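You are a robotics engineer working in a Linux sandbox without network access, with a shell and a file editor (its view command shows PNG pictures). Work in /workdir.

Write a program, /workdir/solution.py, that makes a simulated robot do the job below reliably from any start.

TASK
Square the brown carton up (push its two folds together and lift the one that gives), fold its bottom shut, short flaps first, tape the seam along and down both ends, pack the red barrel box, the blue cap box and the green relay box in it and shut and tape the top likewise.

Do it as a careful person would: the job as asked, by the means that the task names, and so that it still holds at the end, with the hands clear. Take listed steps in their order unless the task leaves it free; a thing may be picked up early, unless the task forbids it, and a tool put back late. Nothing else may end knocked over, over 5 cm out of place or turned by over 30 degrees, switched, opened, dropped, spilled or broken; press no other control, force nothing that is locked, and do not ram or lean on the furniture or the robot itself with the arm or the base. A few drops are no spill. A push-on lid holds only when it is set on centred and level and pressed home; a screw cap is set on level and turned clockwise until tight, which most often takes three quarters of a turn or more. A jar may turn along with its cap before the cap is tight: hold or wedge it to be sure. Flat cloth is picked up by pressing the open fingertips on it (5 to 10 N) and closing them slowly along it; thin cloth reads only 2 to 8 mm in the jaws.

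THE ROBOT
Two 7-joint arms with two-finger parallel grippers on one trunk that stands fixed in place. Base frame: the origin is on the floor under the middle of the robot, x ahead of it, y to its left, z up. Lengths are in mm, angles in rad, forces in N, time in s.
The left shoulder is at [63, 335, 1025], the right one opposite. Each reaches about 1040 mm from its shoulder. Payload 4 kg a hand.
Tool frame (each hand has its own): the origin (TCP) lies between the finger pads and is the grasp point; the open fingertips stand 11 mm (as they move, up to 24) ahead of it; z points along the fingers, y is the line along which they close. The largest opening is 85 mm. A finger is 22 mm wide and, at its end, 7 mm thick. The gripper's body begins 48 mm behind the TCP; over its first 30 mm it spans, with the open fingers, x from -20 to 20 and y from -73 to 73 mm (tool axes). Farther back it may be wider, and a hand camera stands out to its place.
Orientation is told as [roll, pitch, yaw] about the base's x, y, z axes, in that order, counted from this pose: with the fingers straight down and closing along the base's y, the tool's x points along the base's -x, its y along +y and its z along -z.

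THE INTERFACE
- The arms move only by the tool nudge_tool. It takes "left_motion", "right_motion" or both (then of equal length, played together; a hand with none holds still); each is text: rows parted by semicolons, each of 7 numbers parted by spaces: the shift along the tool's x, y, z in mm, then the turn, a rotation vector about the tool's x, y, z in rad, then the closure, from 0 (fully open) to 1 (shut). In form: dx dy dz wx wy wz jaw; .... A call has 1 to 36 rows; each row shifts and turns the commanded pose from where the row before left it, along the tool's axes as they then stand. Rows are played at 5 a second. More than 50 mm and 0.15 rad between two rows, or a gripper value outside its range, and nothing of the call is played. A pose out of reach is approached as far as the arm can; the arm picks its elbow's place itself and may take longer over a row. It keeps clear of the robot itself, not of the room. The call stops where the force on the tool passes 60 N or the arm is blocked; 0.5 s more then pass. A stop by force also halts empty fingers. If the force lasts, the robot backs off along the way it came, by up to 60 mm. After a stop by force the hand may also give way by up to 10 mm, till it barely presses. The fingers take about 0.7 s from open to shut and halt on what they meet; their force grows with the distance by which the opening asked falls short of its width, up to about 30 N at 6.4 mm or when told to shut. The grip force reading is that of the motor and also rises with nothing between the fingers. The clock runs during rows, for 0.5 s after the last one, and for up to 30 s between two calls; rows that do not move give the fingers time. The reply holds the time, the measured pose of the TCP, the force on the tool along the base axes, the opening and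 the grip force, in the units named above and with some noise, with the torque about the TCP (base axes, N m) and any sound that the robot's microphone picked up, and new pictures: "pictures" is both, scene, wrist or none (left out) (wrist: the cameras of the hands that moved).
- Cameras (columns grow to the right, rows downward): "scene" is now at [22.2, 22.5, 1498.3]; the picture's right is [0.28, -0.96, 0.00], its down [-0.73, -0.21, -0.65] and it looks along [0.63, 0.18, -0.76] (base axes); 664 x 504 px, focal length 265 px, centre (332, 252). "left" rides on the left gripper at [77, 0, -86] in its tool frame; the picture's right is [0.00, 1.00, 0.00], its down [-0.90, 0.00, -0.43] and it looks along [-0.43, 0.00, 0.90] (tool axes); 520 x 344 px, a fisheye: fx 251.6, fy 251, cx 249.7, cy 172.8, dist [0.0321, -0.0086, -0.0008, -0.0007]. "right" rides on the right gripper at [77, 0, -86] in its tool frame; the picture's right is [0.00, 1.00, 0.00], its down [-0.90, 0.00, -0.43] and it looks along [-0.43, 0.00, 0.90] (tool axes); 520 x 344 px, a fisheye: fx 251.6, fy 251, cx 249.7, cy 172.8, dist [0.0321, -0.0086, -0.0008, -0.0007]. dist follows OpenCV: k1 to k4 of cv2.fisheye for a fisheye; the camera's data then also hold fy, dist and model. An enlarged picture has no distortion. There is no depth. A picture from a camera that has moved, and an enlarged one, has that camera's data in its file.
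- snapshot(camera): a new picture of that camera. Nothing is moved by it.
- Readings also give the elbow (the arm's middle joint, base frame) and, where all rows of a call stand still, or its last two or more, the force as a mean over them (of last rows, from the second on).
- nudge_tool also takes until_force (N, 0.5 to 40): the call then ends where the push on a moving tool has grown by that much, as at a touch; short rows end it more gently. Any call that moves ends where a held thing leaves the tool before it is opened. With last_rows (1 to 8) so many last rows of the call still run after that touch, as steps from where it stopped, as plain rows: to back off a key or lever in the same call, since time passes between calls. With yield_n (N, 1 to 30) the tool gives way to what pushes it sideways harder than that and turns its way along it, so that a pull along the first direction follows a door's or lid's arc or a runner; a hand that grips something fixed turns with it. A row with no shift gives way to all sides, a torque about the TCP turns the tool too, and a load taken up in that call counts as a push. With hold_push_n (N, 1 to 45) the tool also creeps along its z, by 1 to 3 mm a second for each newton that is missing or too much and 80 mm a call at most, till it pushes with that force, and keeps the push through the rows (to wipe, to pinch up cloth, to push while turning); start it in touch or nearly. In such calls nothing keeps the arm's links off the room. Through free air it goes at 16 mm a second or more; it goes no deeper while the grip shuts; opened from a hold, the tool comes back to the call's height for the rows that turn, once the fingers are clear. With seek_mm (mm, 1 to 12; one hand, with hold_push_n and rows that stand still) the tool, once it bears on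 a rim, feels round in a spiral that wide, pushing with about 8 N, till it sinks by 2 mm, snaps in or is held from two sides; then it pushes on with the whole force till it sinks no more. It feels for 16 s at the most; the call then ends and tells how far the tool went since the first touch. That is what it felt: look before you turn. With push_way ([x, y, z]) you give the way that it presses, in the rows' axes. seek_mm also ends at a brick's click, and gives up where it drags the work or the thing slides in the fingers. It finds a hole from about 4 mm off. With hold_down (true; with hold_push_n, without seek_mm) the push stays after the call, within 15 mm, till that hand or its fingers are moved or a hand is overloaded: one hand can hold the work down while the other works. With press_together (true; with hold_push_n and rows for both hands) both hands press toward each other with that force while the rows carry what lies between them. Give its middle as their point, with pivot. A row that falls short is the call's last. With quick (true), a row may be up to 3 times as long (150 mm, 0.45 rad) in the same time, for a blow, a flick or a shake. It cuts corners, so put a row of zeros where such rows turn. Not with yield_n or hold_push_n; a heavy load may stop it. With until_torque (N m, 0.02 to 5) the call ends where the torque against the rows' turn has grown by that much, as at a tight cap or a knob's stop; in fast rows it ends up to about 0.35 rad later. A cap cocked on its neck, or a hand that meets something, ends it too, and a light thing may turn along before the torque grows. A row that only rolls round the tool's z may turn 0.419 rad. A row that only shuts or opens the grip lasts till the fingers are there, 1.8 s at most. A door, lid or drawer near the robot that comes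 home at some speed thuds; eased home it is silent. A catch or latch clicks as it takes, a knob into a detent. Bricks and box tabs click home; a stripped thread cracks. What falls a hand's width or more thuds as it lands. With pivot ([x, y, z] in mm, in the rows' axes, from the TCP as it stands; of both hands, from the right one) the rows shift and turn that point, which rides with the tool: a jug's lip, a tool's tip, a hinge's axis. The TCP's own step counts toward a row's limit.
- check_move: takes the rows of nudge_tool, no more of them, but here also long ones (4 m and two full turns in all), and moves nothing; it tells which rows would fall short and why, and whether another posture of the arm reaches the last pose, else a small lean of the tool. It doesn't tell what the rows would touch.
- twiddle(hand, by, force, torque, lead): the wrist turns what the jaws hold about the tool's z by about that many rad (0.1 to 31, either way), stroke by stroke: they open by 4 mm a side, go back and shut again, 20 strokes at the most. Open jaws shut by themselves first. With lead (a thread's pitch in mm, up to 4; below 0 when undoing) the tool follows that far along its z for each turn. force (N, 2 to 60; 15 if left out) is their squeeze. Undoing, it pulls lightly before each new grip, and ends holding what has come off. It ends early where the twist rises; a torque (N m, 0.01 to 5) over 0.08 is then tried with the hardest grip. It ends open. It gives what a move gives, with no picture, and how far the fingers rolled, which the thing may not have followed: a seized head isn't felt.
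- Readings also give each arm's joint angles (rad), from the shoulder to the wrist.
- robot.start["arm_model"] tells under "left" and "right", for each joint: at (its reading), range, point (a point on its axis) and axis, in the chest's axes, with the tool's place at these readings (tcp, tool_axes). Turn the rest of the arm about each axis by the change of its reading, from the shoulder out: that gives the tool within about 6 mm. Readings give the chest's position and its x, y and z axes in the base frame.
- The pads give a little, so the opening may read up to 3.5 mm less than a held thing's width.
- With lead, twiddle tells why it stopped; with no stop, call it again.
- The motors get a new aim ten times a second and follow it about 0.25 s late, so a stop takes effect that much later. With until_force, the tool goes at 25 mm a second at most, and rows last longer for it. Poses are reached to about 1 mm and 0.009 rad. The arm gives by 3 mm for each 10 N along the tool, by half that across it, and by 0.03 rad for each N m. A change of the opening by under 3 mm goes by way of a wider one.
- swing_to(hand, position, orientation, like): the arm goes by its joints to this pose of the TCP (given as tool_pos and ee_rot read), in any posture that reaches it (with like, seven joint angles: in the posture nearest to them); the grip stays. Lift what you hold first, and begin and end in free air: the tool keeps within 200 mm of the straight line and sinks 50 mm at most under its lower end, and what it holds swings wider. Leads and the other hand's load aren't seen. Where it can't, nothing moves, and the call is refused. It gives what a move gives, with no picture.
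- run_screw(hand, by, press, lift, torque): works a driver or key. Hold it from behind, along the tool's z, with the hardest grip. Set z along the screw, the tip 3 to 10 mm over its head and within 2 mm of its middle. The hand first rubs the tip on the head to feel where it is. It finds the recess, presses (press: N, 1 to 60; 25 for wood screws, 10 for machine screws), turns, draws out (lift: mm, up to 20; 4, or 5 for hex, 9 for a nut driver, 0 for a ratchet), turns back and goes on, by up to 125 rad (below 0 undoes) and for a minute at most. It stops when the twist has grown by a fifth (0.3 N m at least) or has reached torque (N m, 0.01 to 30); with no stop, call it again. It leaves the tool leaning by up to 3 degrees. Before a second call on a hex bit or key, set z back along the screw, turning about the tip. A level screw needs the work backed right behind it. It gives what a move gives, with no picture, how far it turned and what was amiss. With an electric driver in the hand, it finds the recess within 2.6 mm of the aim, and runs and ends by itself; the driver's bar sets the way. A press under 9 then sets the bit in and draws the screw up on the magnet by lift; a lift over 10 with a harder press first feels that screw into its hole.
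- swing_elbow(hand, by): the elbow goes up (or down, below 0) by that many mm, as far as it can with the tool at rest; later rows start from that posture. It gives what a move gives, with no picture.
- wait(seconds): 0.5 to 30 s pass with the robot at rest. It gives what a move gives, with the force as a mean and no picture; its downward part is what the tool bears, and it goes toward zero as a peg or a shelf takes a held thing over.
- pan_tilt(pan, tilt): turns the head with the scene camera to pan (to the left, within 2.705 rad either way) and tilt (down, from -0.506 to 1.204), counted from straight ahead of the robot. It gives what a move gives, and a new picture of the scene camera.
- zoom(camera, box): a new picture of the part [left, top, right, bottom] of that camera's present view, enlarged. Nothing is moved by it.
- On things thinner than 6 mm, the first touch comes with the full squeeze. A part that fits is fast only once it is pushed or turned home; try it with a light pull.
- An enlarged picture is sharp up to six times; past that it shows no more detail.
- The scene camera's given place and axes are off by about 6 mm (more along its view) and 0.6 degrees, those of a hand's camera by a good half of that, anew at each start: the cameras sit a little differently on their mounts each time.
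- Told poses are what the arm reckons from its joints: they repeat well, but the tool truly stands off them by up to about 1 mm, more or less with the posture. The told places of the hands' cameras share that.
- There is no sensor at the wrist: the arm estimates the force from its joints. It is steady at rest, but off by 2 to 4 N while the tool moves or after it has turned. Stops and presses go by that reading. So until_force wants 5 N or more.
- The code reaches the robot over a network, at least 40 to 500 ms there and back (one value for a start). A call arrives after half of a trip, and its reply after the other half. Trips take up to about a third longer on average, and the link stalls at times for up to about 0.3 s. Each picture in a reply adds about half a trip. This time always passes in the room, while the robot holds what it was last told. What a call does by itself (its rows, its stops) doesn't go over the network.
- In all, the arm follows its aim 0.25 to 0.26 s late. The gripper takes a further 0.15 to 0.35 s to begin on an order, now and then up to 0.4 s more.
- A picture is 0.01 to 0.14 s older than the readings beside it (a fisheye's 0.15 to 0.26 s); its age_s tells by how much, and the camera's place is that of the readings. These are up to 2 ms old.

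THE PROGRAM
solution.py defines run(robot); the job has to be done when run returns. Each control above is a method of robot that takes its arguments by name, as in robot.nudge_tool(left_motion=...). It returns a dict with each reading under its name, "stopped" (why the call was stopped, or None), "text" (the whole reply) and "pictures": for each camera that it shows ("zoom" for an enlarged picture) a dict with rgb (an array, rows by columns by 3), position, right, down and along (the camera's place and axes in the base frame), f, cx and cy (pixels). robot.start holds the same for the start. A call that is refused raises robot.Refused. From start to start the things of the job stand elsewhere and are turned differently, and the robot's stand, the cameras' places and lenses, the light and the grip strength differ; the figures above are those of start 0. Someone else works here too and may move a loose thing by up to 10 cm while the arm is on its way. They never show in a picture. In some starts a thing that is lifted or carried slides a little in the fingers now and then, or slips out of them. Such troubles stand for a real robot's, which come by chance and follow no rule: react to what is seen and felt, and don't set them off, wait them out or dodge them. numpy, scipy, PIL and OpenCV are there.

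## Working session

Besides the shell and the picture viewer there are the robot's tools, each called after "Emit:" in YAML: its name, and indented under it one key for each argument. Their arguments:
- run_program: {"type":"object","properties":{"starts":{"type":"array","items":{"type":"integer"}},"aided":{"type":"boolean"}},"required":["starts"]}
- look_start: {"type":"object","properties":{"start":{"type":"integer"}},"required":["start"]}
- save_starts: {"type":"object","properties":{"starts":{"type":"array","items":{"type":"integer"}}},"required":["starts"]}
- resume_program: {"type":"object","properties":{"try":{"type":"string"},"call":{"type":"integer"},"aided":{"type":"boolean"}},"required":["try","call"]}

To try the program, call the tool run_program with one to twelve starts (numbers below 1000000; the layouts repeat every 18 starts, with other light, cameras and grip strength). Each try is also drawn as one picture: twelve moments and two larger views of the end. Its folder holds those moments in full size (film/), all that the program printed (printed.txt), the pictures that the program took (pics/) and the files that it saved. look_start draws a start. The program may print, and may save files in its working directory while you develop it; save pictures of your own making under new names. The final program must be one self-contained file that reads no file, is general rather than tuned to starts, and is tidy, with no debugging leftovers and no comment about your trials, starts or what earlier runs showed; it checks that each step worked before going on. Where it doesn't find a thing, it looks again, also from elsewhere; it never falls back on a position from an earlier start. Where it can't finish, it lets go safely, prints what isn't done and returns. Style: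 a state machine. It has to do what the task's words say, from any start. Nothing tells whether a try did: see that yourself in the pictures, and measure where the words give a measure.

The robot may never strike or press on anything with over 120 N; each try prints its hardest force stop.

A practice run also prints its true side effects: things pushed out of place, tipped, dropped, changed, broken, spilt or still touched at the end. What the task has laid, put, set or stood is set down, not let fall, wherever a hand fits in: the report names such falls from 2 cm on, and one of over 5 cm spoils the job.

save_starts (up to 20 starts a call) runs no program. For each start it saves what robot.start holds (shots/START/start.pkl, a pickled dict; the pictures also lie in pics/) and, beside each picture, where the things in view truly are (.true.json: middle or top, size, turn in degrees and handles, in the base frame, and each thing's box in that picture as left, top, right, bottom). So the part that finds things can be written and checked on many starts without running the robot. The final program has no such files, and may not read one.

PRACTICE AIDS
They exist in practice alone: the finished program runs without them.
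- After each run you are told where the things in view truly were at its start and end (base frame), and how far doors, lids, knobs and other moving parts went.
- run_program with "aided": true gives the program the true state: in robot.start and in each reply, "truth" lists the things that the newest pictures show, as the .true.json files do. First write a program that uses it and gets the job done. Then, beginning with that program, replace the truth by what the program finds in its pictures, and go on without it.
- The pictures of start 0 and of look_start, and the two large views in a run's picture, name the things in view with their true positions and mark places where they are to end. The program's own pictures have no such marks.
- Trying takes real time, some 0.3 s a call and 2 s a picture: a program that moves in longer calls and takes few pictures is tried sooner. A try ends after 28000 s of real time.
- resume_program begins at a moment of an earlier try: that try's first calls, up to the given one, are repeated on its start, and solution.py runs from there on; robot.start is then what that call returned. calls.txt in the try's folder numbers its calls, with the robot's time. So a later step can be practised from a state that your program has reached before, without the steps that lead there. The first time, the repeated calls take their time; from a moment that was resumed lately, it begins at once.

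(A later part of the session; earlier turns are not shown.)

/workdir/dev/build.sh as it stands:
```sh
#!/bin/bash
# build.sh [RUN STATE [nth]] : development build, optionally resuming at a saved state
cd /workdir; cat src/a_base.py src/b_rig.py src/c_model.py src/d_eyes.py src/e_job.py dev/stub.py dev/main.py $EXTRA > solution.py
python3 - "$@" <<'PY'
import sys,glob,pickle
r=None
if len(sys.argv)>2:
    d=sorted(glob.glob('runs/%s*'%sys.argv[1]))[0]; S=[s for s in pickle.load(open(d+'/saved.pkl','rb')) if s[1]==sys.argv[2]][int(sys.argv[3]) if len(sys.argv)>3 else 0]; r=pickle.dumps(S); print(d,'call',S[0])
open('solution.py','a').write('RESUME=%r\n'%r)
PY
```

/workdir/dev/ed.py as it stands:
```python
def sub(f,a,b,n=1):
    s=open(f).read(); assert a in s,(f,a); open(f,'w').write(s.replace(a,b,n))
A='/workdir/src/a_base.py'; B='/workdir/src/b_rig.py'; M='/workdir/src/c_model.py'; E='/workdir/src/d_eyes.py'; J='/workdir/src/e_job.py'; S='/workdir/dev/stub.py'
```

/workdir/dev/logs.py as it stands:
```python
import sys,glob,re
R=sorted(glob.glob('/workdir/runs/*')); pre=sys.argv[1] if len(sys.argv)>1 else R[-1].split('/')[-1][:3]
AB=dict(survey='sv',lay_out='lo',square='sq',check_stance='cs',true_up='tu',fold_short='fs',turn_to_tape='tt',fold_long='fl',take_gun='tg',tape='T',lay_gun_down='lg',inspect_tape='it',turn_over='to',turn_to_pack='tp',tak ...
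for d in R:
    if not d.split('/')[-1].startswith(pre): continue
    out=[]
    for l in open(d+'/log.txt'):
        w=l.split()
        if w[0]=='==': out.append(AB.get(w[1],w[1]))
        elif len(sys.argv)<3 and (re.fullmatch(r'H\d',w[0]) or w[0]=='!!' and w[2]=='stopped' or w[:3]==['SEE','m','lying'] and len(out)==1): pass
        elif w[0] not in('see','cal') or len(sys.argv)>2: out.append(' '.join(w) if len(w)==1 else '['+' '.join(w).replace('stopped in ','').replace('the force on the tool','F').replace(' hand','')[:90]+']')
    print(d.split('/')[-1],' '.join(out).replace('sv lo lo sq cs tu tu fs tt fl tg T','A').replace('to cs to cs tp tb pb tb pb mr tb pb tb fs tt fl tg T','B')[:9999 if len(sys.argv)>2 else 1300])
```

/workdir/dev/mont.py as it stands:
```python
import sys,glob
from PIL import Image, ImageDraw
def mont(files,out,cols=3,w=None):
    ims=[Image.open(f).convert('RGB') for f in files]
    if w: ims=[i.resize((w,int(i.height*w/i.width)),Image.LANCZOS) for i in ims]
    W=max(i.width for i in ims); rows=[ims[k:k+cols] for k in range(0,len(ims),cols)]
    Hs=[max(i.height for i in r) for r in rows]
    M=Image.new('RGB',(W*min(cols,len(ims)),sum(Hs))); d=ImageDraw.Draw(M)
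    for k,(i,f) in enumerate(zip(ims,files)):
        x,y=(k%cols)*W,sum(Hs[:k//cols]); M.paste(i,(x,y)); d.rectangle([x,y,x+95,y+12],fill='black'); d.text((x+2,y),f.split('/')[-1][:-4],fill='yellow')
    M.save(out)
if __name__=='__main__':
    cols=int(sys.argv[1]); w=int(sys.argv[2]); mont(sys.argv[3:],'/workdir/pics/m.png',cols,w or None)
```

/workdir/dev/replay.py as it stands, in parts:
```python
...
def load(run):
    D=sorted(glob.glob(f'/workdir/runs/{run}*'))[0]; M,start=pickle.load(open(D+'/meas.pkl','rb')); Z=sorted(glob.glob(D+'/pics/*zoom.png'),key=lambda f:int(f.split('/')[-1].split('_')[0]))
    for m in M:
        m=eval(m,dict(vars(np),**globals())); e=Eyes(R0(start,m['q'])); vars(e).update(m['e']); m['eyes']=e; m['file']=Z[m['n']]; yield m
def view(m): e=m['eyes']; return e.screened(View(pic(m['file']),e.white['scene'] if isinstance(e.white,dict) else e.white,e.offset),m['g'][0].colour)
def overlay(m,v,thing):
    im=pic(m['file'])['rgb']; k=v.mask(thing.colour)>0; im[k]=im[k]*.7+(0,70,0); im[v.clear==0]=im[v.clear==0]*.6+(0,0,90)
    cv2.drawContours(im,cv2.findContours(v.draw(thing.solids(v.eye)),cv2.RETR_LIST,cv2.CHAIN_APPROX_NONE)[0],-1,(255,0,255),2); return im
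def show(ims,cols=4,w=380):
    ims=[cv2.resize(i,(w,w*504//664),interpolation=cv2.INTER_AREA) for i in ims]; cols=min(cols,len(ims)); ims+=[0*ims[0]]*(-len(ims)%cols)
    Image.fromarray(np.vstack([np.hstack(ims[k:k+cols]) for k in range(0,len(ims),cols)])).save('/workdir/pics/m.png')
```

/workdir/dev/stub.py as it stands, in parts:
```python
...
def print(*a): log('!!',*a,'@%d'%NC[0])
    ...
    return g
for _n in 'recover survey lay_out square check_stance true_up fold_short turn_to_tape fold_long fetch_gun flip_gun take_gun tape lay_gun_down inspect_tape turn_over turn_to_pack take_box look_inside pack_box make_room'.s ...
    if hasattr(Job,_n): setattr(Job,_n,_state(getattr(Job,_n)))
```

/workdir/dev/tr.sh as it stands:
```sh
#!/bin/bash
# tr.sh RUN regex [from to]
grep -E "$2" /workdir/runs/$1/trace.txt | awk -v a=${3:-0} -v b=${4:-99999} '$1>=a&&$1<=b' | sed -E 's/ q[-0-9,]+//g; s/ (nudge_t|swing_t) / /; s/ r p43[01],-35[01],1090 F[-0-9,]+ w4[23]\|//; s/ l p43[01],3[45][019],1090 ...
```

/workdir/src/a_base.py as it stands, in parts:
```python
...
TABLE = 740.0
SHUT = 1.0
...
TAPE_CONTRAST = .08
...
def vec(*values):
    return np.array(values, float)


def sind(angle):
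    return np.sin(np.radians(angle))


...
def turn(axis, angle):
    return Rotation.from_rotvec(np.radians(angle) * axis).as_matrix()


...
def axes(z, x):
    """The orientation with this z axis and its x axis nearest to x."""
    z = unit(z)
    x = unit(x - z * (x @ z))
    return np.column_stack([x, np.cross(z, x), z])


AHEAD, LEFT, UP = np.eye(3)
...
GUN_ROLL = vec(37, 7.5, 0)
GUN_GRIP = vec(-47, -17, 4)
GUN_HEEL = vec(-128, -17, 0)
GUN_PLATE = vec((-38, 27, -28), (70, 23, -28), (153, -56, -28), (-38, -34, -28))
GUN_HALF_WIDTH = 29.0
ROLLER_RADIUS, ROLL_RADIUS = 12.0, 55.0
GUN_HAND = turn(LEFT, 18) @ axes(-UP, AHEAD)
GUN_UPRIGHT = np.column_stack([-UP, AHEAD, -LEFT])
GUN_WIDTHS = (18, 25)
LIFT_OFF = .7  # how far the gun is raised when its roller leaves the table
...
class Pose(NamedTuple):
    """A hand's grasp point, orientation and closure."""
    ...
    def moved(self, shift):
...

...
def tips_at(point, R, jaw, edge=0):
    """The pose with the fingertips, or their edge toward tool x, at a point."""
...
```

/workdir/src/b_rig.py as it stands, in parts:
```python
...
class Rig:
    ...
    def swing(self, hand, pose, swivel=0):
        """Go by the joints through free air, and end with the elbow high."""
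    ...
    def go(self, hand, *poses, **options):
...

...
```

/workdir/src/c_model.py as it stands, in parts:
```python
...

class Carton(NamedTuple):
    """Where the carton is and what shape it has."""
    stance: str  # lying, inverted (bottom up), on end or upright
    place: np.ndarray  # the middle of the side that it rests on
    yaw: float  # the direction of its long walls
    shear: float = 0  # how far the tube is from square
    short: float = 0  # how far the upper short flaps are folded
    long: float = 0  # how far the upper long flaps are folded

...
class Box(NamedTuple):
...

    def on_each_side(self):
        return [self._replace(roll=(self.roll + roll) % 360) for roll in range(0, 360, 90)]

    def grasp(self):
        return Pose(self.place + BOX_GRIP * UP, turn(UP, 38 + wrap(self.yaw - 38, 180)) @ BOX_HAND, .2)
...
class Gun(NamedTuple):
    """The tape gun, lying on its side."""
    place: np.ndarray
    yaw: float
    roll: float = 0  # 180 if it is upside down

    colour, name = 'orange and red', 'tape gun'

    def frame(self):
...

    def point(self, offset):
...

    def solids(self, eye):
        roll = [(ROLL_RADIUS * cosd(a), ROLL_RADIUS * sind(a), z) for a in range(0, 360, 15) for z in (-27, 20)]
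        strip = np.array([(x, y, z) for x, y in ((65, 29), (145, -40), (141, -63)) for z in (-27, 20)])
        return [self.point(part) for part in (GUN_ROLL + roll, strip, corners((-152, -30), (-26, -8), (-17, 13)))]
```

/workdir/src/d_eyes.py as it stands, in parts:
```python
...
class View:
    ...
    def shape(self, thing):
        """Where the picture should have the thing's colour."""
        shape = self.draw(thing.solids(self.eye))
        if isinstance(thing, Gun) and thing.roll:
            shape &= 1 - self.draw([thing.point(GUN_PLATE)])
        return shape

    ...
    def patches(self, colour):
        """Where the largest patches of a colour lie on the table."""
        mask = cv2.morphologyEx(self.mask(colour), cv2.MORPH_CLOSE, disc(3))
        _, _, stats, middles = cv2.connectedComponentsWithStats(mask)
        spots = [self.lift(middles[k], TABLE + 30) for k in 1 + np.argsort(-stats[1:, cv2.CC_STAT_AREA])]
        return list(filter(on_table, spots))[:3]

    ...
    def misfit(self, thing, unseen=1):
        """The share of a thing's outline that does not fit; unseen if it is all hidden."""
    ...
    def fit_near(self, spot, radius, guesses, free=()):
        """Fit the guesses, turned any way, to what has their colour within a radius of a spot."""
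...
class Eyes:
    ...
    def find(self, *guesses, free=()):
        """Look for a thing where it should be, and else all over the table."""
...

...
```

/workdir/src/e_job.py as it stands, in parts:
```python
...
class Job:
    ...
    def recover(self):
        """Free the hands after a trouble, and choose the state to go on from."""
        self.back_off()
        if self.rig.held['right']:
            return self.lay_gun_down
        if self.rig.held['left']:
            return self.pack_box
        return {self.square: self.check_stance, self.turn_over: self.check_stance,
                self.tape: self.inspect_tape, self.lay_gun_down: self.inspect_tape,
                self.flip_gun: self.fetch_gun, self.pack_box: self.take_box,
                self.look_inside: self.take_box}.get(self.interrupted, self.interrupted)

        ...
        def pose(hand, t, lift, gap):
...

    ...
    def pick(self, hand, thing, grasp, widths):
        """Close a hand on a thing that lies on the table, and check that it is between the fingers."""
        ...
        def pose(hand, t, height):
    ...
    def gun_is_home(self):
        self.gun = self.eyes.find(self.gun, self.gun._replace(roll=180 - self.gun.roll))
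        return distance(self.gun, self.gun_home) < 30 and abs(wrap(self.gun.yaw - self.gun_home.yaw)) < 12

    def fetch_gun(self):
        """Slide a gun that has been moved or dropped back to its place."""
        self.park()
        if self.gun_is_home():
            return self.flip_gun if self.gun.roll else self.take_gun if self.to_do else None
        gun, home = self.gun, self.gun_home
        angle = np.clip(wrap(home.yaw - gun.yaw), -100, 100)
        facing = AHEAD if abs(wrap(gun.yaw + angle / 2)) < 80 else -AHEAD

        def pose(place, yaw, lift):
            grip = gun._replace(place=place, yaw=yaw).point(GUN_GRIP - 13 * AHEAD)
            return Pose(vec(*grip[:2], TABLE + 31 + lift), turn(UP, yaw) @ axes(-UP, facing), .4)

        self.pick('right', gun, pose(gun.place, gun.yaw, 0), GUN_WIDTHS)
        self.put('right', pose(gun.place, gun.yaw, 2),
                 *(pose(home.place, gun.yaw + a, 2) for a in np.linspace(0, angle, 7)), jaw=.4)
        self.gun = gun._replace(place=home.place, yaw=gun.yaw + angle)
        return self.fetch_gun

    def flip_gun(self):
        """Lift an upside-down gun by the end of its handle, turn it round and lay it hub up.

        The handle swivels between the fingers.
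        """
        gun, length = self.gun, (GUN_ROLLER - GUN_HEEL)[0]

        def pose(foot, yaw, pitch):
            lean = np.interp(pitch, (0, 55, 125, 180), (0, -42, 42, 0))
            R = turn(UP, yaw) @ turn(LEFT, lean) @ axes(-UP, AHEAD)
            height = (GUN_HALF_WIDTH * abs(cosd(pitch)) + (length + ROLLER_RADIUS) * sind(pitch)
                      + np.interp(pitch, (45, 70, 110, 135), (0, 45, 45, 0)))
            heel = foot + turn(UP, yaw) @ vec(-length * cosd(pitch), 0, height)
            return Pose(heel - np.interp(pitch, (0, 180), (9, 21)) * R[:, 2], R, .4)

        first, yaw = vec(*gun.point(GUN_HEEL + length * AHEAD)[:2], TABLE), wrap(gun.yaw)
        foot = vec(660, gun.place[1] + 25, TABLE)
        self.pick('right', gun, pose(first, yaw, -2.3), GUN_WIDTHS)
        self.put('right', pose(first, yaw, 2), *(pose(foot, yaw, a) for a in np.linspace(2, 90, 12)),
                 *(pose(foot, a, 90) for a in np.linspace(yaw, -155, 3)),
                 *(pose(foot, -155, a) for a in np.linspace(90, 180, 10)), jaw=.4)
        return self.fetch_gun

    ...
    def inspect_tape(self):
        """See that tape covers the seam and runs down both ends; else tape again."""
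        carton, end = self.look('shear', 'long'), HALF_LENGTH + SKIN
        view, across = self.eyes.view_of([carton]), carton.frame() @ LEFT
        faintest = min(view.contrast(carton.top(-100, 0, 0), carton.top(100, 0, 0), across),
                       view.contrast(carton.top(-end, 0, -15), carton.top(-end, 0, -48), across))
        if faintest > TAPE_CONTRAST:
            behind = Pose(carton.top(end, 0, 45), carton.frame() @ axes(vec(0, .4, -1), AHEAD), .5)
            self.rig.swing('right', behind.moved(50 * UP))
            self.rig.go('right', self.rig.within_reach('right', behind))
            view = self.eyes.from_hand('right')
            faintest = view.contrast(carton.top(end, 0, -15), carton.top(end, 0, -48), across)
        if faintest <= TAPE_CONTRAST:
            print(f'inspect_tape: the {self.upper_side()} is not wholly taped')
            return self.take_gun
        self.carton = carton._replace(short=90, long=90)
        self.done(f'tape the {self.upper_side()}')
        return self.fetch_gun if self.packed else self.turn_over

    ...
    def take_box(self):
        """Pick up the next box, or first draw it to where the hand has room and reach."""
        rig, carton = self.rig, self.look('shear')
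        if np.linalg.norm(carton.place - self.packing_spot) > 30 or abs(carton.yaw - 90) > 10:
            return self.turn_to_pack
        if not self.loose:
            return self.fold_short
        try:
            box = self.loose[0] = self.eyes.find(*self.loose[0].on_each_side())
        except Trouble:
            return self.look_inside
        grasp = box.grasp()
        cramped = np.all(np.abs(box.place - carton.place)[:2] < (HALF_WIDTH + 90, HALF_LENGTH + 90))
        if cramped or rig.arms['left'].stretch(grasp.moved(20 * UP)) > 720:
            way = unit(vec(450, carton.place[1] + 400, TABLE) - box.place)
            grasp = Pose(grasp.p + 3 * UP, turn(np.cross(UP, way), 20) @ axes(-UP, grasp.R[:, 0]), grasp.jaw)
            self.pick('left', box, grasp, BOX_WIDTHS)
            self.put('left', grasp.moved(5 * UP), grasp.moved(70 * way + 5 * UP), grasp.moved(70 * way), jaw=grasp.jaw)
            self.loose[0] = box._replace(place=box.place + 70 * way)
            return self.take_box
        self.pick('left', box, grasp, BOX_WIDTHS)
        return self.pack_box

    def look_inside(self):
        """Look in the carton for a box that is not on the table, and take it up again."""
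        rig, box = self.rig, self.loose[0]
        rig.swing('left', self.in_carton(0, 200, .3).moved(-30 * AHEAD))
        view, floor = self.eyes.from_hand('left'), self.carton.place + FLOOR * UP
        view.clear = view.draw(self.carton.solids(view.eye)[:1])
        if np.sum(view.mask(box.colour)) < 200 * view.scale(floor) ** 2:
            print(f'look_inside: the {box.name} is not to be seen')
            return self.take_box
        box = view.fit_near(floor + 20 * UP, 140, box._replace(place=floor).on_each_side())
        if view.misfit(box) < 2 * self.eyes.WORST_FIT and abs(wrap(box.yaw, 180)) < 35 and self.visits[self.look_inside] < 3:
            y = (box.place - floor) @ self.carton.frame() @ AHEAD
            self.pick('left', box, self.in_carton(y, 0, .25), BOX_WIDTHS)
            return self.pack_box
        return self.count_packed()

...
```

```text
truly, at the start (base frame, mm): brown carton middle [495.0, -15.0, 742.0], turned -90.0 degrees; red barrel box middle [408.0, 259.0, 755.0], turned 60.0 degrees; brown carton inside top [453.0, -15.0, 818.0], turned -90.0 degrees; blue cap box middle [473.0, 152.0, 758.0], turned 174.0 degrees; green relay box middle [650.0, 190.0, 756.0], turned -86.0 degrees; brown carton back wall middle [495.0, -165.0, 751.0], turned to 178.0 degrees (shut 90.0, open 0.0); brown carton back top flap middle [581.0, -165.0, 751.0], turned to 0.0 degrees (shut 90.0, open 0.0); brown carton back bottom flap middle [409.0, -165.0, 751.0], turned to 0.0 degrees (shut 90.0, open 0.0); brown carton front top flap middle [581.0, -15.0, 742.0], turned to 0.0 degrees (shut 90.0, open 0.0); brown carton left wall middle [495.0, 20.0, 748.0], turned to 2.0 degrees (shut 90.0, open 0.0); brown carton left top flap middle [577.0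, 20.0, 748.0], turned to 0.0 degrees (shut 90.0, open 0.0); brown carton front bottom flap middle [409.0, -15.0, 742.0], turned to 0.0 degrees (shut 90.0, open 0.0); brown carton left bottom flap middle [413.0, 20.0, 748.0], turned to 0.0 degrees (shut 90.0, open 0.0); leaflet middle [819.0, -90.0, 873.0], turned -90.0 degrees; red tape gun middle [509.0, -431.0, 769.0], turned 10.0 degrees
truly, at the end (base frame, mm): brown carton middle [409.0, -13.0, 790.0], turned 14.0 degrees; red barrel box middle [352.0, -106.0, 762.0], turned -74.0 degrees; brown carton inside top [428.0, -87.0, 748.0], turned 14.0 degrees; blue cap box middle [504.0, -66.0, 765.0], turned 104.0 degrees; green relay box middle [427.0, -85.0, 760.0], turned 105.0 degrees; brown carton back top flap middle [434.0, -125.0, 838.0], turned to 90.2 degrees (shut 90.0, open 0.0); red tape gun middle [511.0, -429.0, 769.0], turned 10.0 degrees; brown carton back wall middle [444.0, -162.0, 790.0], turned to 89.0 degrees (shut 90.0, open 0.0); brown carton left top flap middle [355.0, -106.0, 834.0], turned to 90.0 degrees (shut 90.0, open 0.0); brown carton right top flap middle [497.0, -68.0, 834.0], turned to 90.0 degrees (shut 90.0, open 0.0); brown carton front top flap middle [418.0, -50.0, 838.0], turned to 90.3 degrees (shut 90.0, open 0.0); brown carton left wall middle [318.0, -115.0, 790.0], turned to 91.0 degrees (shut 90.0, open 0.0); brown carton back bottom flap middle [434.0, -125.0, 742.0], turned to 90.1 degrees (shut 90.0, open 0.0); brown carton left bottom flap middle [355.0, -106.0, 745.0], turned to 89.8 degrees (shut 90.0, open 0.0); brown carton right wall middle [535.0, -60.0, 790.0], turned to 91.0 degrees (shut 90.0, open 0.0)
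truly, parts that move: brown carton back wall turns from 90 (shut) to 0 (open) degrees: 178 at the start, 45 to 178 on the way, 89 at the end; brown carton back top flap turns from 90 (shut) to 0 (open) degrees: 0 at the start, -1.5 to 90.3 on the way, 90.2 at the end; brown carton back bottom flap turns from 90 (shut) to 0 (open) degrees: 0 at the start, -0.3 to 90.5 on the way, 90.1 at the end; brown carton front top flap turns from 90 (shut) to 0 (open) degrees: 0 at the start, -2.1 to 90.3 on the way, 90.3 at the end; brown carton left wall turns from 90 (shut) to 0 (open) degrees: 2 at the start, 2 to 135 on the way, 91 at the end; brown carton left top flap turns from 90 (shut) to 0 (open) degrees: 0 at the start, 0 to 127.2 on the way, 90 at the end; brown carton front bottom flap turns from 90 (shut) to 0 (open) degrees: 0 at the start, -0.1 to 90.5 on the way, 90.1 at the end; brown carton left bottom flap turns from 90 (shut) to 0 (open) degrees: 0 at the start, -0.2 to 147.2 on the way, 89.8 at the end

start 119: the program ran to its end; ended at 663 s after 281 calls; force stops 0; side effects: none; picture: runs/057_start119/film.png
truly, at the start (base frame, mm): brown carton middle [575.0, 83.0, 742.0], turned -88.0 degrees; red barrel box middle [414.0, 363.0, 755.0], turned 124.0 degrees; brown carton inside top [533.0, 82.0, 818.0], turned -88.0 degrees; blue cap box middle [538.0, 273.0, 758.0], turned -45.0 degrees; green relay box middle [631.0, 391.0, 756.0], turned 80.0 degrees; brown carton back bottom flap middle [493.0, -69.0, 751.0], turned to 0.0 degrees (shut 90.0, open 0.0); brown carton front bottom flap middle [489.0, 81.0, 742.0], turned to 0.0 degrees (shut 90.0, open 0.0); brown carton left bottom flap middle [492.0, 116.0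, 748.0], turned to 0.0 degrees (shut 90.0, open 0.0); brown carton back wall middle [580.0, -67.0, 751.0], turned to 178.0 degrees (shut 90.0, open 0.0); brown carton left wall middle [574.0, 118.0, 748.0], turned to 2.0 degrees (shut 90.0, open 0.0); brown carton back top flap middle [666.0, -64.0, 751.0], turned to 0.0 degrees (shut 90.0, open 0.0); brown carton front top flap middle [662.0, 86.0, 742.0], turned to 0.0 degrees (shut 90.0, open 0.0); brown carton left top flap middle [657.0, 121.0, 748.0], turned to 0.0 degrees (shut 90.0, open 0.0)
truly, at the end (base frame, mm): brown carton middle [460.0, 30.0, 864.0], turned -170.0 degrees; red barrel box middle [414.0, 363.0, 755.0], turned 124.0 degrees; brown carton inside top [473.0, -46.0, 906.0], turned -170.0 degrees; blue cap box middle [538.0, 273.0, 758.0], turned -45.0 degrees; green relay box middle [631.0, 391.0, 756.0], turned 80.0 degrees; brown carton back bottom flap middle [481.0, -92.0, 935.0], turned to 53.2 degrees (shut 90.0, open 0.0); brown carton back wall middle [486.0, -122.0, 864.0], turned to 90.0 degrees (shut 90.0, open 0.0); brown carton right bottom flap middle [400.0, -58.0, 909.0], turned to 89.6 degrees (shut 90.0, open 0.0); brown carton right wall middle [363.0, -65.0, 864.0], turned to 90.0 degrees (shut 90.0, open 0.0); red tape gun middle [669.0, -249.0, 789.0], turned 166.0 degrees; brown carton left bottom flap middle [546.0, -34.0, 908.0], turned to 90.4 degrees (shut 90.0, open 0.0); brown carton front bottom flap middle [465.0, 0.0, 935.0], turned to 52.9 degrees (shut 90.0, open 0.0); brown carton back top flap middle [486.0, -121.0, 778.0], turned to 0.5 degrees (shut 90.0, open 0.0); wide-bore barrel middle [550.0, -560.0, 752.0], turned -90.0 degrees; brown carton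 left wall middle [583.0, -27.0, 864.0], turned to 90.0 degrees (shut 90.0, open 0.0); brown carton right top flap middle [363.0, -65.0, 782.0], turned to 0.0 degrees (shut 90.0, open 0.0)
truly, parts that move: brown carton back bottom flap turns from 90 (shut) to 0 (open) degrees: 0 at the start, 0 to 90.3 on the way, 53.2 at the end; brown carton front bottom flap turns from 90 (shut) to 0 (open) degrees: 0 at the start, -0.5 to 90.3 on the way, 52.9 at the end; brown carton left bottom flap turns from 90 (shut) to 0 (open) degrees: 0 at the start, -0.2 to 149.6 on the way, 90.4 at the end; brown carton back wall turns from 90 (shut) to 0 (open) degrees: 178 at the start, 45 to 178 on the way, 90 at the end; brown carton left wall turns from 90 (shut) to 0 (open) degrees: 2 at the start, 2 to 135 on the way, 90 at the end; brown carton back top flap turns from 90 (shut) to 0 (open) degrees: 0 at the start, -0.1 to 1.1 on the way, 0.5 at the end; brown carton front top flap turns from 90 (shut) to 0 (open) degrees: 0 at the start, 0 to 1.4 on the way, 0.8 at the end; brown carton left top flap turns from 90 (shut) to 0 (open) degrees: 0 at the start, 0 to 0 on the way, 0 at the end

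start 125: the program ran to its end; ended at 1252 s after 474 calls; force stops 0; side effects: none; picture: runs/057_start125/film.png
truly, at the start (base frame, mm): brown carton middle [586.0, -57.0, 742.0], turned -105.0 degrees; red barrel box middle [476.0, 281.0, 755.0], turned 37.0 degrees; brown carton inside top [545.0, -46.0, 818.0], turned -105.0 degrees; blue cap box middle [609.0, 271.0, 758.0], turned 153.0 degrees; green relay box middle [622.0, 111.0, 756.0], turned 76.0 degrees; brown carton back wall middle [545.0, -202.0, 751.0], turned to 178.0 degrees (shut 90.0, open 0.0); brown carton back bottom flap middle [462.0, -179.0, 751.0], turned to 0.0 degrees (shut 90.0, open 0.0); brown carton back top flap middle [629.0, -225.0, 751.0], turned to 0.0 degrees (shut 90.0, open 0.0); brown carton front bottom flap middle [502.0, -34.0, 742.0], turned to 0.0 degrees (shut 90.0, open 0.0); brown carton left wall middle [595.0, -24.0, 748.0], turned to 2.0 degrees (shut 90.0, open 0.0); brown carton left bottom flap middle [516.0, -1.0, 748.0], turned to 0.0 degrees (shut 90.0, open 0.0); brown carton front top flap middle [669.0, -80.0, 742.0], turned to 0.0 degrees (shut 90.0, open 0.0); red tape gun middle [559.0, -431.0, 769.0], turned 10.0 degrees; brown carton left top flap middle [674.0, -46.0, 748.0], turned to 0.0 degrees (shut 90.0, open 0.0); leaflet middle [869.0, -90.0, 873.0], turned -90.0 degrees
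truly, at the end (base frame, mm): brown carton middle [465.0, -8.0, 790.0], turned 7.0 degrees; red barrel box middle [397.0, -93.0, 762.0], turned -81.0 degrees; brown carton inside top [474.0, -84.0, 748.0], turned 7.0 degrees; blue cap box middle [554.0, -73.0, 765.0], turned 96.0 degrees; green relay box middle [475.0, -85.0, 760.0], turned -83.0 degrees; brown carton back top flap middle [479.0, -123.0, 838.0], turned to 90.2 degrees (shut 90.0, open 0.0); brown carton back wall middle [484.0, -161.0, 790.0], turned to 90.3 degrees (shut 90.0, open 0.0); brown carton left top flap middle [401.0, -93.0, 834.0], turned to 90.0 degrees (shut 90.0, open 0.0); red tape gun middle [561.0, -430.0, 769.0], turned 9.0 degrees; brown carton right top flap middle [547.0, -76.0, 834.0], turned to 90.0 degrees (shut 90.0, open 0.0); brown carton front top flap middle [469.0, -46.0, 838.0], turned to 90.3 degrees (shut 90.0, open 0.0); brown carton left wall middle [363.0, -98.0, 790.0], turned to 89.7 degrees (shut 90.0, open 0.0); brown carton back bottom flap middle [479.0, -123.0, 742.0], turned to 90.0 degrees (shut 90.0, open 0.0); brown carton left bottom flap middle [401.0, -93.0, 745.0], turned to 89.7 degrees (shut 90.0, open 0.0); brown carton right wall middle [585.0, -71.0, 790.0], turned to 89.7 degrees (shut 90.0, open 0.0)
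truly, parts that move: brown carton back wall turns from 90 (shut) to 0 (open) degrees: 178 at the start, 45 to 178 on the way, 90.3 at the end; brown carton back bottom flap turns from 90 (shut) to 0 (open) degrees: 0 at the start, -0.2 to 90.4 on the way, 90 at the end; brown carton back top flap turns from 90 (shut) to 0 (open) degrees: 0 at the start, -1.4 to 90.3 on the way, 90.2 at the end; brown carton front bottom flap turns from 90 (shut) to 0 (open) degrees: 0 at the start, 0 to 90.4 on the way, 90 at the end; brown carton left wall turns from 90 (shut) to 0 (open) degrees: 2 at the start, 2 to 135 on the way, 89.7 at the end; brown carton left bottom flap turns from 90 (shut) to 0 (open) degrees: 0 at the start, 0 to 148.2 on the way, 89.7 at the end; brown carton front top flap turns from 90 (shut) to 0 (open) degrees: 0 at the start, -1.9 to 90.3 on the way, 90.3 at the end; brown carton left top flap turns from 90 (shut) to 0 (open) degrees: 0 at the start, 0 to 127.1 on the way, 90 at the end
```

```bash
cd /workdir && python3 dev/logs.py 057
```

```text
057_start108 sv [SEE m blue 606,407,-42,0 m0.17 e-3,-1,0] lo lo sq cs tu tu fs tt fl tg T lg it C0.53 C0.34 C0.13 to cs to cs tp tb pb tb pb mr tb pb [INHAND green rel -4,0,14 tilt 0 @341 pack_box:15/put:2 w46] tb fs tt fl tg T lg it C0.46 C0.46 C0.12 fg
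057_start109 A lg it C0.43 C0.18 C0.14 to cs B lg it C0.30 C0.13 C0.13 fg
057_start110 A lg it C0.39 C0.50 C0.15 B lg it C0.44 C0.60 C0.15 fg
057_start111 A lg it C0.52 C0.28 C0.15 B [INHAND red tape 83,1,-6 tilt 93 @423 tape:20 w22] H77 [AT tape:21/check_gun:2] [!! tape: the tape gun has slid in the fingers @424] rec lg [STOP 428 lay_gun_down:11 row 3 (right): F changed] [INHAND red tape 84,1,2 tilt 7 @429 lay_gun_down:14/put:2 w22] it C0.32 C0.04 [!! inspect_tape: the top is not wholly taped @440] tg T lg it C0.42 C0.21 C0.13 fg
057_start112 sv [CAL 4 [-2.1 -1.3 -2.1 0.2 0.5 -0.4] edge 348.0] lo lo sq cs tu tu fs tt fl tg T lg it C0.44 C0.27 C0.15 to cs to cs tp tb pb tb pb [INHAND blue cap -4,0,12 tilt 5 @317 pack_box:10 w44] mr tb pb tb fs tt fl tg T [INHAND red tape 4,0,-4 tilt 94 @437 tape:23 w22] H11 [INHAND red tape 1,1,2 tilt 90 @446 tape:28 w22] lg it C0.36 C0.18 C0.12 fg
057_start113 sv [CAL 5 [-2.6 6.6 21. 0.1 0.5 0.5] edge 299.0] lo lo sq cs tu tu fs tt fl tg T lg it C0.43 C0.18 C0.14 to cs B lg it C0.34 C0.11 C0.14 fg
057_start115 sv [CAL 5 [ -0.1 1.5 -10.5 -0.1 -0.1 0.3] edge 248.0] [SEE m blue 594,111,-18,0 m0.18 e-3,0,0] lo lo sq cs tu tu fs tt fl tg T lg it C0.36 C0.25 C0.12 to cs to cs to cs tp tb pb tb pb mr tb [SEE m blue 594,111,-17,0 m0.18 e-3,-1,1] pb tb fs tt fl tg T lg it C0.23 C0.23 C0.18 fg
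057_start118 A lg it C0.58 C0.57 C0.16 to cs to cs tp tb pb [INHAND red barre -1,0,18 tilt 0 @296 pack_box:7 w44] tb pb [INHAND green rel -5,0,12 tilt 0 @313 pack_box:5 w46] mr tb pb tb fs tt fl tg T lg it C0.52 C0.54 C0.13 fg
057_start119 sv [CAL 5 [ 0.3 3.8 -4.6 0.3 -0.5 -0.2] edge 348.0] lo lo sq cs tu tu fs tt fl tg [INHAND red tape 17,-32,-54 tilt 0 @169 take_gun:11 w0] [AT take_gun:11/go:1] [!! take_gun: the load slipped out of the right @169] rec tg fg [INHAND red tape 8,0,-16 tilt 0 @183 fetch_gun:14/put:2 w22] fg tg T [THUD 205 tape:20] [AT tape:20/go:1] [!! tape: the load slipped out of the right @205] rec it C0.33 C0.01 [!! inspect_tape: the bottom is not wholly taped @213] tg tg [SEE m orange 826,-254,0,0 m0.59 e157,-5,-166] [SEE m orange 833,-236,10,0 m0.61 e164,13,-156] [AT take_gun:6/gun_is_home:1] [!! take_gun: the tape gun is not to be seen @247] rec tg [SEE m orange 637,-198,-39,180 m0.73 e-32,51,155] [SEE m orange 638,-199,-40,180 m0.75 e-31,50,154] [AT take_gun:6/gun_is_home:1] [!! take_gun: the tape gun is not to be seen @264] rec tg [SEE m orange 751,-273,-14,0 m0.71 e82,-24,180] [SEE m orange 833,-236,11,0 m0.60 e164,13,-155] [AT take_gun:6/gun_is_home:1] [!! take_gun: the tape gun is not to be seen @281] rec [!! Not done: tape the bottom, pack the red box, pack the green box, pack the blue box, fol]
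057_start122 sv [CAL 5 [ 8.9 2.9 10.5 -0.2 -0.3 0.4] edge 250.0] lo lo sq cs tu tu fs tt fl tg T lg it C0.25 C0.26 C0.15 to cs B lg it C0.17 C0.31 C0.16 fg
057_start123 A lg it C0.47 C0.19 C0.16 to cs to cs tp tb pb tb pb mr tb [AT take_box:20/pick:5] [!! take_box: the blue box has moved @342] rec tb [INHAND blue cap 4,-1,18 tilt 5 @356 take_box:17/put:2 w48] tb pb tb fs tt fl tg T lg it C0.38 C0.14 C0.13 fg
057_start125 A lg it C0.48 C0.27 C0.15 B lg it C0.40 C0.19 C0.13 fg
```

```bash
cd /workdir && cp -r src bak/src057; dev/tr.sh 057_start119 "take_gun|tape:" 160 207 | cut -c1-150; ls runs/057_start119/pics | tail -30 | grep png | tr '\n' ' '; python3 dev/mont.py 3 480 $(ls runs/057_start119/pics/*zoom.png | tail -13 | head -3)
```

```text
162 take_gun:9/pick:3 t447 r p516,-355,973 F2,1,0 w42| C463,30,864 y-170 t90 Bb=53 Fb=52  
163 take_gun:9/pick:3 t449 r p516,-355,973 F2,2,0 w51| C463,30,864 y-170 t90 Bb=53 Fb=52  
164 take_gun:9/pick:4 t450 r p517,-355,828 F2,2,-1 w51| C463,30,864 y-170 t90 Bb=53  
166 take_gun:9/pick:6 t454 r p517,-356,773 F-1,1,2 w51| C463,30,864 y-170 t90 Bb=53  
167 take_gun:9/pick:7 t456 r p517,-356,773 F-2,1,3 w22| C463,30,864 y-170 t90 Bb=53  
169 take_gun:11 t460 r p498,-270,847 F-1,1,2 w0| C463,30,864 y-170 t90 Bb=53 Fb=52  stopped in row 14 (right hand): the held
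171 take_gun:2/look:2/park:8 t465 r p514,-283,980 F-1,0,0 w42| C463,30,864 y-170 t90 Bb=53 Fb=52  
172 take_gun:2/look:2/park:10 t468 C463,30,864 y-170 t90 Bb=53 Fb=52  
191 take_gun:9/pick:3 t503 r p516,-356,973 F0,0,2 w43| C463,30,864 y-170 t90 Bb=53 Fb=52  
192 take_gun:9/pick:3 t504 r p516,-356,973 F0,1,2 w51| C463,30,864 y-170 t90 Bb=53 Fb=52  
193 take_gun:9/pick:4 t506 r p516,-356,827 F0,1,1 w51| C463,30,864 y-170 t90 Bb=53  
195 take_gun:9/pick:6 t510 r p516,-356,773 F0,0,0 w51| C463,30,864 y-170 t90 Bb=53  
196 take_gun:9/pick:7 t512 r p516,-356,773 F1,0,0 w22| C463,30,864 y-170 t90 Bb=53  
198 take_gun:11 t520 r p572,-278,985 F-2,0,-5 w22| C463,30,864 y-170 t90 Bb=53 Fb=52  
201 tape:16 t526 l p396,-59,1065 F-2,-1,1 w42| r p572,-278,984 F-2,-1,-5 w22| C463,30,864 y-170 t90 Bb=53 Fb=52  
202 tape:16 t528 l p396,-59,1065 F-1,-1,2 w60| r p572,-278,984 F-2,-1,-5 w22| C463,30,864 y-170 t90 Bb=53 Fb=52  
203 tape:17 t530 l p396,-60,995 F-1,-2,3 w60| r p572,-278,984 F-2,-1,-5 w22| C463,30,864 y-170 t90 Bb=53 Fb=52  
204 tape:18 t532 l p396,-60,933 F-2,0,16 w61| r p572,-278,984 F-1,-1,-4 w22| C463,29,864 y-170 t90  
205 tape:20 t536 l p396,-61,937 F-2,0,9 w60| r p586,-204,1153 F-1,-1,-2 w0| C463,29,864 y-170 t90 thud stopped in row 13 (right hand): the held
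207 inspect_tape:2/look:2/park:10 t544 l p430,350,1090 F-2,0,2 w60| r p586,-204,1152 F0,0,-1 w0| C488,67,864 y-179 t90 Bb=53 Fb=53  
307_zoom.png 308_scene.png 309_zoom.png 310_zoom.png 311_zoom.png 312_scene.png 313_zoom.png 314_zoom.png 315_zoom.png 316_scene.png 317_scene.png 318_zoom.png 319_zoom.png 320_zoom.png 321_scene.png 
```

View /workdir/pics/m.png

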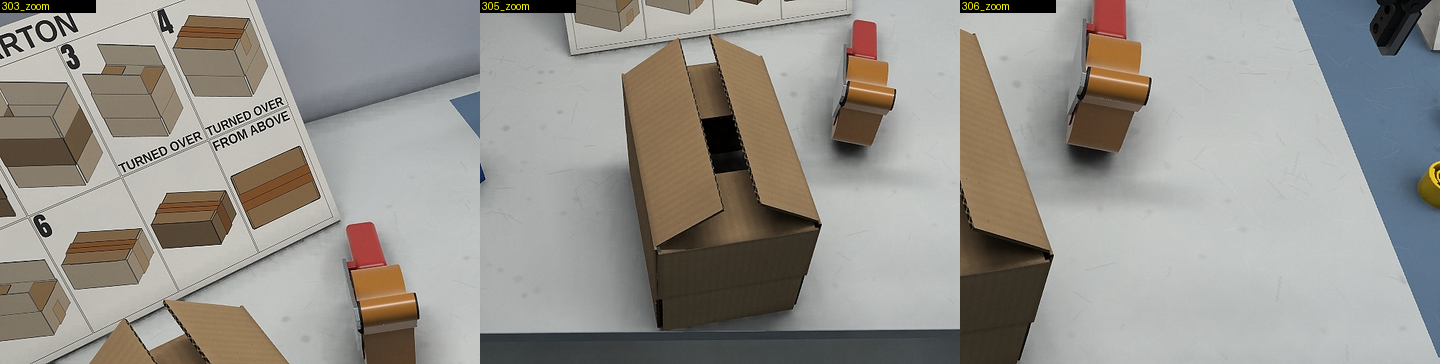

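```bash
cd /workdir && python3 - <<'EOF'
exec(open('/workdir/dev/ed.py').read())
sub(M,'''    """The tape gun, lying on its side."""
    place: np.ndarray
    yaw: float
    roll: float = 0  # 180 if it is upside down

    colour, name = 'orange and red', 'tape gun'

    def frame(self):
        return turn(UP, self.yaw) @ turn(LEFT, -3.3 * bool(self.roll)) @ turn(AHEAD, self.roll)

    def point(self, offset):
        return self.place + (GUN_HALF_WIDTH - 8 * bool(self.roll)) * UP + offset @ self.frame().T
''','''    """The tape gun on the table."""
    place: np.ndarray
    yaw: float
    roll: float = 0  # about its length, from lying hub up

    colour, name = 'orange and red', 'tape gun'

    def frame(self):
        return turn(UP, self.yaw) @ turn(LEFT, -GUN_RESTS[self.roll][0]) @ turn(AHEAD, self.roll)

    def point(self, offset):
        return self.place + GUN_RESTS[self.roll][1] * UP + offset @ self.frame().T
''')
sub(M,'''    def on_each_side(self):
        return [self._replace(roll=(self.roll + roll) % 360) for roll in range(0, 360, 90)]

''','')
sub(M,'''class Carton(NamedTuple)''','''def on_each_side(thing):
    return [thing._replace(roll=(thing.roll + roll) % 360) for roll in range(0, 360, 90)]


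class Carton(NamedTuple)''')
sub(A,"GUN_HALF_WIDTH = 29.0\n","GUN_HALF_WIDTH = 29.0\nGUN_RESTS = {0: (0, GUN_HALF_WIDTH), 90: (7, 45), 180: (3.3, 21), 270: (21, 49)}  # slope and height, by roll\n")
sub(E,"isinstance(thing, Gun) and thing.roll:","isinstance(thing, Gun) and (self.eye - thing.place) @ thing.frame() @ UP < -GUN_HALF_WIDTH:")
sub(E,"spots))[:3]","spots))[:4]")
sub(J,"self.loose[0].on_each_side()","on_each_side(self.loose[0])")
sub(J,"box._replace(place=floor).on_each_side()","on_each_side(box._replace(place=floor))")
sub(J,"self.eyes.find(self.gun, self.gun._replace(roll=180 - self.gun.roll))","self.eyes.find(*on_each_side(self.gun))")
sub(J,"""            return self.flip_gun if self.gun.roll else self.take_gun if self.to_do else None
""","""            if self.gun.roll:
                return self.flip_gun if self.gun.roll == 180 else self.tip_gun
            return self.take_gun if self.to_do else None
""")
sub(J,"""            grip = gun._replace(place=place, yaw=yaw).point(GUN_GRIP - 13 * AHEAD)
            return Pose(vec(*grip[:2], TABLE + 31 + lift), turn(UP, yaw) @ axes(-UP, facing), .4)

        self.pick('right', gun, pose(gun.place, gun.yaw, 0), GUN_WIDTHS)
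""","""            x, y, z = gun._replace(place=place, yaw=yaw).point(GUN_NECK)
            return Pose(vec(x, y, max(z, TABLE + 34) + lift), turn(UP, yaw) @ axes(-UP, facing), .4)

        self.pick('right', gun, pose(gun.place, gun.yaw, 0), GUN_WIDTHS + 8 * abs(sind(gun.roll)))
""")
sub(A,"GUN_HEEL = vec(-128, -17, 0)","GUN_NECK, GUN_HEEL = vec(-60, -17, -2), vec(-128, -17, 0)")
sub(A,"GUN_WIDTHS = (18, 25)","GUN_WIDTHS = vec(18, 25)")
sub(J,'''    def flip_gun(self):''','''    def tip_gun(self):
        """Ease a gun that stands on its edge over, so that it lies hub up."""
        rig, hub = self.rig, self.gun.frame() @ UP
        beside = tips_at(self.gun.point(GUN_ROLL) + 55 * hub + 35 * UP, axes(-UP, AHEAD), SHUT)
        rig.swing('right', beside.moved(140 * UP))
        rig.go('right', beside, guard=15)
        rig.go('right', beside.moved(-90 * hub), guard=15)
        self.gun = self.gun._replace(place=self.gun.place - 75 * hub, roll=0)
        return self.fetch_gun

    def flip_gun(self):''')
sub(J,"""                self.flip_gun: self.fetch_gun, self.pack_box: self.take_box,
                self.look_inside: self.take_box}""","""                self.tip_gun: self.fetch_gun, self.flip_gun: self.fetch_gun,
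                self.pack_box: self.take_box, self.look_inside: self.take_box}""")
sub(S,"fetch_gun flip_gun","fetch_gun tip_gun flip_gun")
EOF
grep -h -A1 "== inspect_tape" runs/057*/log.txt | grep -i see | awk '{print $4}' | cut -d, -f6 | tr '\n' ' '
cat > /tmp/t4.py <<'EOF'
exec(open('/workdir/dev/replay.py').read())
import time
m=list(load('057_start119'))[-1]; ims=[]
for f in ('305','306'):
    m['file']='/workdir/runs/057_start119/pics/%s_zoom.png'%f; v=view(m); t=time.process_time()
    g=v.fit_near(vec(660,-250,770),220,on_each_side(Gun(TABLE*UP,10))); print(g,v.misfit(g),time.process_time()-t); ims.append(overlay(m,v,g))
show(ims,2,450)
EOF
python3 /tmp/t4.py; python3 -c "
import pickle
print([s[:2] for s in pickle.load(open('/workdir/runs/057_start119/saved.pkl','rb'))][-12:])"
```

```text
87 87 87 87 87 92 88 57 94 93 91 92 92 91 89 87 87 58 92 90 92 90 95 87 Gun(place=array([ 666.4882925 , -251.44688494,  740.        ]), yaw=np.float64(166.3355070188343), roll=270) 0.10442913978309067 0.6021665550000002
Gun(place=array([ 667.02435684, -251.68601629,  740.        ]), yaw=np.float64(166.48751895441612), roll=270) 0.09351108750123745 0.857429947
[(184, 'fetch_gun'), (188, 'take_gun'), (198, 'tape'), (205, 'recover'), (206, 'inspect_tape'), (213, 'take_gun'), (226, 'take_gun'), (247, 'recover'), (247, 'take_gun'), (264, 'recover'), (264, 'take_gun'), (281, 'recover')]
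```

View /workdir/pics/m.png

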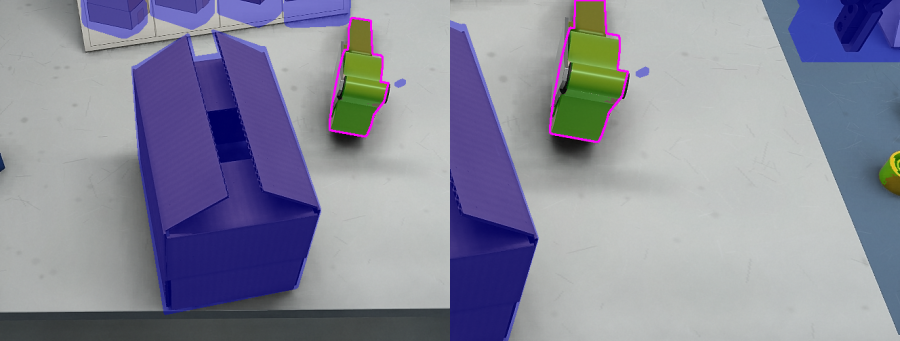

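```bash
cd /workdir && python3 - <<'EOF'
exec(open('/workdir/dev/ed.py').read())
sub(J,"        if faintest <= TAPE_CONTRAST:\n","        if faintest <= TAPE_CONTRAST or carton.long < 75:\n")
EOF
dev/build.sh 057_start119 take_gun -3
```

```text
runs/057_start119 call 226
```

Emit:
resume_program:
  try: "057_start119"
  call: 226
  aided: true

```text
start 119: the program ran to its end; ended at 733 s after 71 calls; force stops 0; side effects: none; picture: runs/058_start119/film.png
truly, at the start (base frame, mm): brown carton middle [575.0, 83.0, 742.0], turned -88.0 degrees; red barrel box middle [414.0, 363.0, 755.0], turned 124.0 degrees; brown carton inside top [533.0, 82.0, 818.0], turned -88.0 degrees; blue cap box middle [538.0, 273.0, 758.0], turned -45.0 degrees; green relay box middle [631.0, 391.0, 756.0], turned 80.0 degrees; brown carton back bottom flap middle [493.0, -69.0, 751.0], turned to 0.0 degrees (shut 90.0, open 0.0); brown carton front bottom flap middle [489.0, 81.0, 742.0], turned to 0.0 degrees (shut 90.0, open 0.0); brown carton left bottom flap middle [492.0, 116.0, 748.0], turned to 0.0 degrees (shut 90.0, open 0.0); brown carton back wall middle [580.0, -67.0, 751.0], turned to 178.0 degrees (shut 90.0, open 0.0); brown carton left wall middle [574.0, 118.0, 748.0], turned to 2.0 degrees (shut 90.0, open 0.0); brown carton back top flap middle [666.0, -64.0, 751.0], turned to 0.0 degrees (shut 90.0, open 0.0); brown carton front top flap middle [662.0, 86.0, 742.0], turned to 0.0 degrees (shut 90.0, open 0.0); brown carton left top flap middle [657.0, 121.0, 748.0], turned to 0.0 degrees (shut 90.0, open 0.0)
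truly, at the end (base frame, mm): brown carton middle [461.0, 30.0, 864.0], turned -170.0 degrees; red barrel box middle [414.0, 363.0, 755.0], turned 124.0 degrees; brown carton inside top [474.0, -46.0, 906.0], turned -170.0 degrees; blue cap box middle [538.0, 273.0, 758.0], turned -45.0 degrees; green relay box middle [631.0, 391.0, 756.0], turned 80.0 degrees; brown carton back bottom flap middle [482.0, -91.0, 935.0], turned to 53.2 degrees (shut 90.0, open 0.0); brown carton back wall middle [487.0, -121.0, 864.0], turned to 89.9 degrees (shut 90.0, open 0.0); brown carton right bottom flap middle [401.0, -58.0, 909.0], turned to 89.6 degrees (shut 90.0, open 0.0); brown carton right wall middle [364.0, -65.0, 864.0], turned to 90.1 degrees (shut 90.0, open 0.0); red tape gun middle [658.0, -251.0, 789.0], turned 167.0 degrees; brown carton front bottom flap middle [466.0, 0.0, 935.0], turned to 52.9 degrees (shut 90.0, open 0.0); brown carton left bottom flap middle [547.0, -34.0, 908.0], turned to 90.4 degrees (shut 90.0, open 0.0); brown carton back top flap middle [487.0, -121.0, 778.0], turned to 0.3 degrees (shut 90.0, open 0.0); wide-bore barrel middle [550.0, -560.0, 752.0], turned -90.0 degrees; brown carton left wall middle [584.0, -27.0, 864.0], turned to 90.1 degrees (shut 90.0, open 0.0); brown carton right top flap middle [364.0, -64.0, 782.0], turned to 0.0 degrees (shut 90.0, open 0.0)
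truly, parts that move: brown carton back bottom flap turns from 90 (shut) to 0 (open) degrees: 0 at the start, 0 to 90.3 on the way, 53.2 at the end; brown carton front bottom flap turns from 90 (shut) to 0 (open) degrees: 0 at the start, -0.5 to 90.3 on the way, 52.9 at the end; brown carton left bottom flap turns from 90 (shut) to 0 (open) degrees: 0 at the start, -0.2 to 149.6 on the way, 90.4 at the end; brown carton back wall turns from 90 (shut) to 0 (open) degrees: 178 at the start, 45 to 178 on the way, 89.9 at the end; brown carton left wall turns from 90 (shut) to 0 (open) degrees: 2 at the start, 2 to 135 on the way, 90.1 at the end; brown carton back top flap turns from 90 (shut) to 0 (open) degrees: 0 at the start, -0.1 to 1.1 on the way, 0.3 at the end; brown carton front top flap turns from 90 (shut) to 0 (open) degrees: 0 at the start, 0 to 1.4 on the way, 0.9 at the end; brown carton left top flap turns from 90 (shut) to 0 (open) degrees: 0 at the start, 0 to 0 on the way, 0 at the end
```

```bash
cd /workdir && python3 dev/logs.py 058
```

```text
058_start119 tg [SEE m orange 638,-200,-41,180 m0.75 e-31,49,153] [SEE m orange 637,-199,-40,180 m0.75 e-32,50,154] fg [AT fetch_gun:15/pick:10] [!! fetch_gun: the tape gun is not well between the fingers @245] rec fg [AT fetch_gun:15/pick:10] [!! fetch_gun: the tape gun is not well between the fingers @257] rec fg [AT fetch_gun:15/pick:10] [!! fetch_gun: the tape gun is not well between the fingers @269] rec fg [AT fetch_gun:15/pick:10] [!! fetch_gun: the tape gun is not well between the fingers @281] rec fg [AT fetch_gun:15/pick:10] [!! fetch_gun: the tape gun is not well between the fingers @293] [!! Not done: tape the bottom, pack the red box, pack the green box, pack the blue box, fol]
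```

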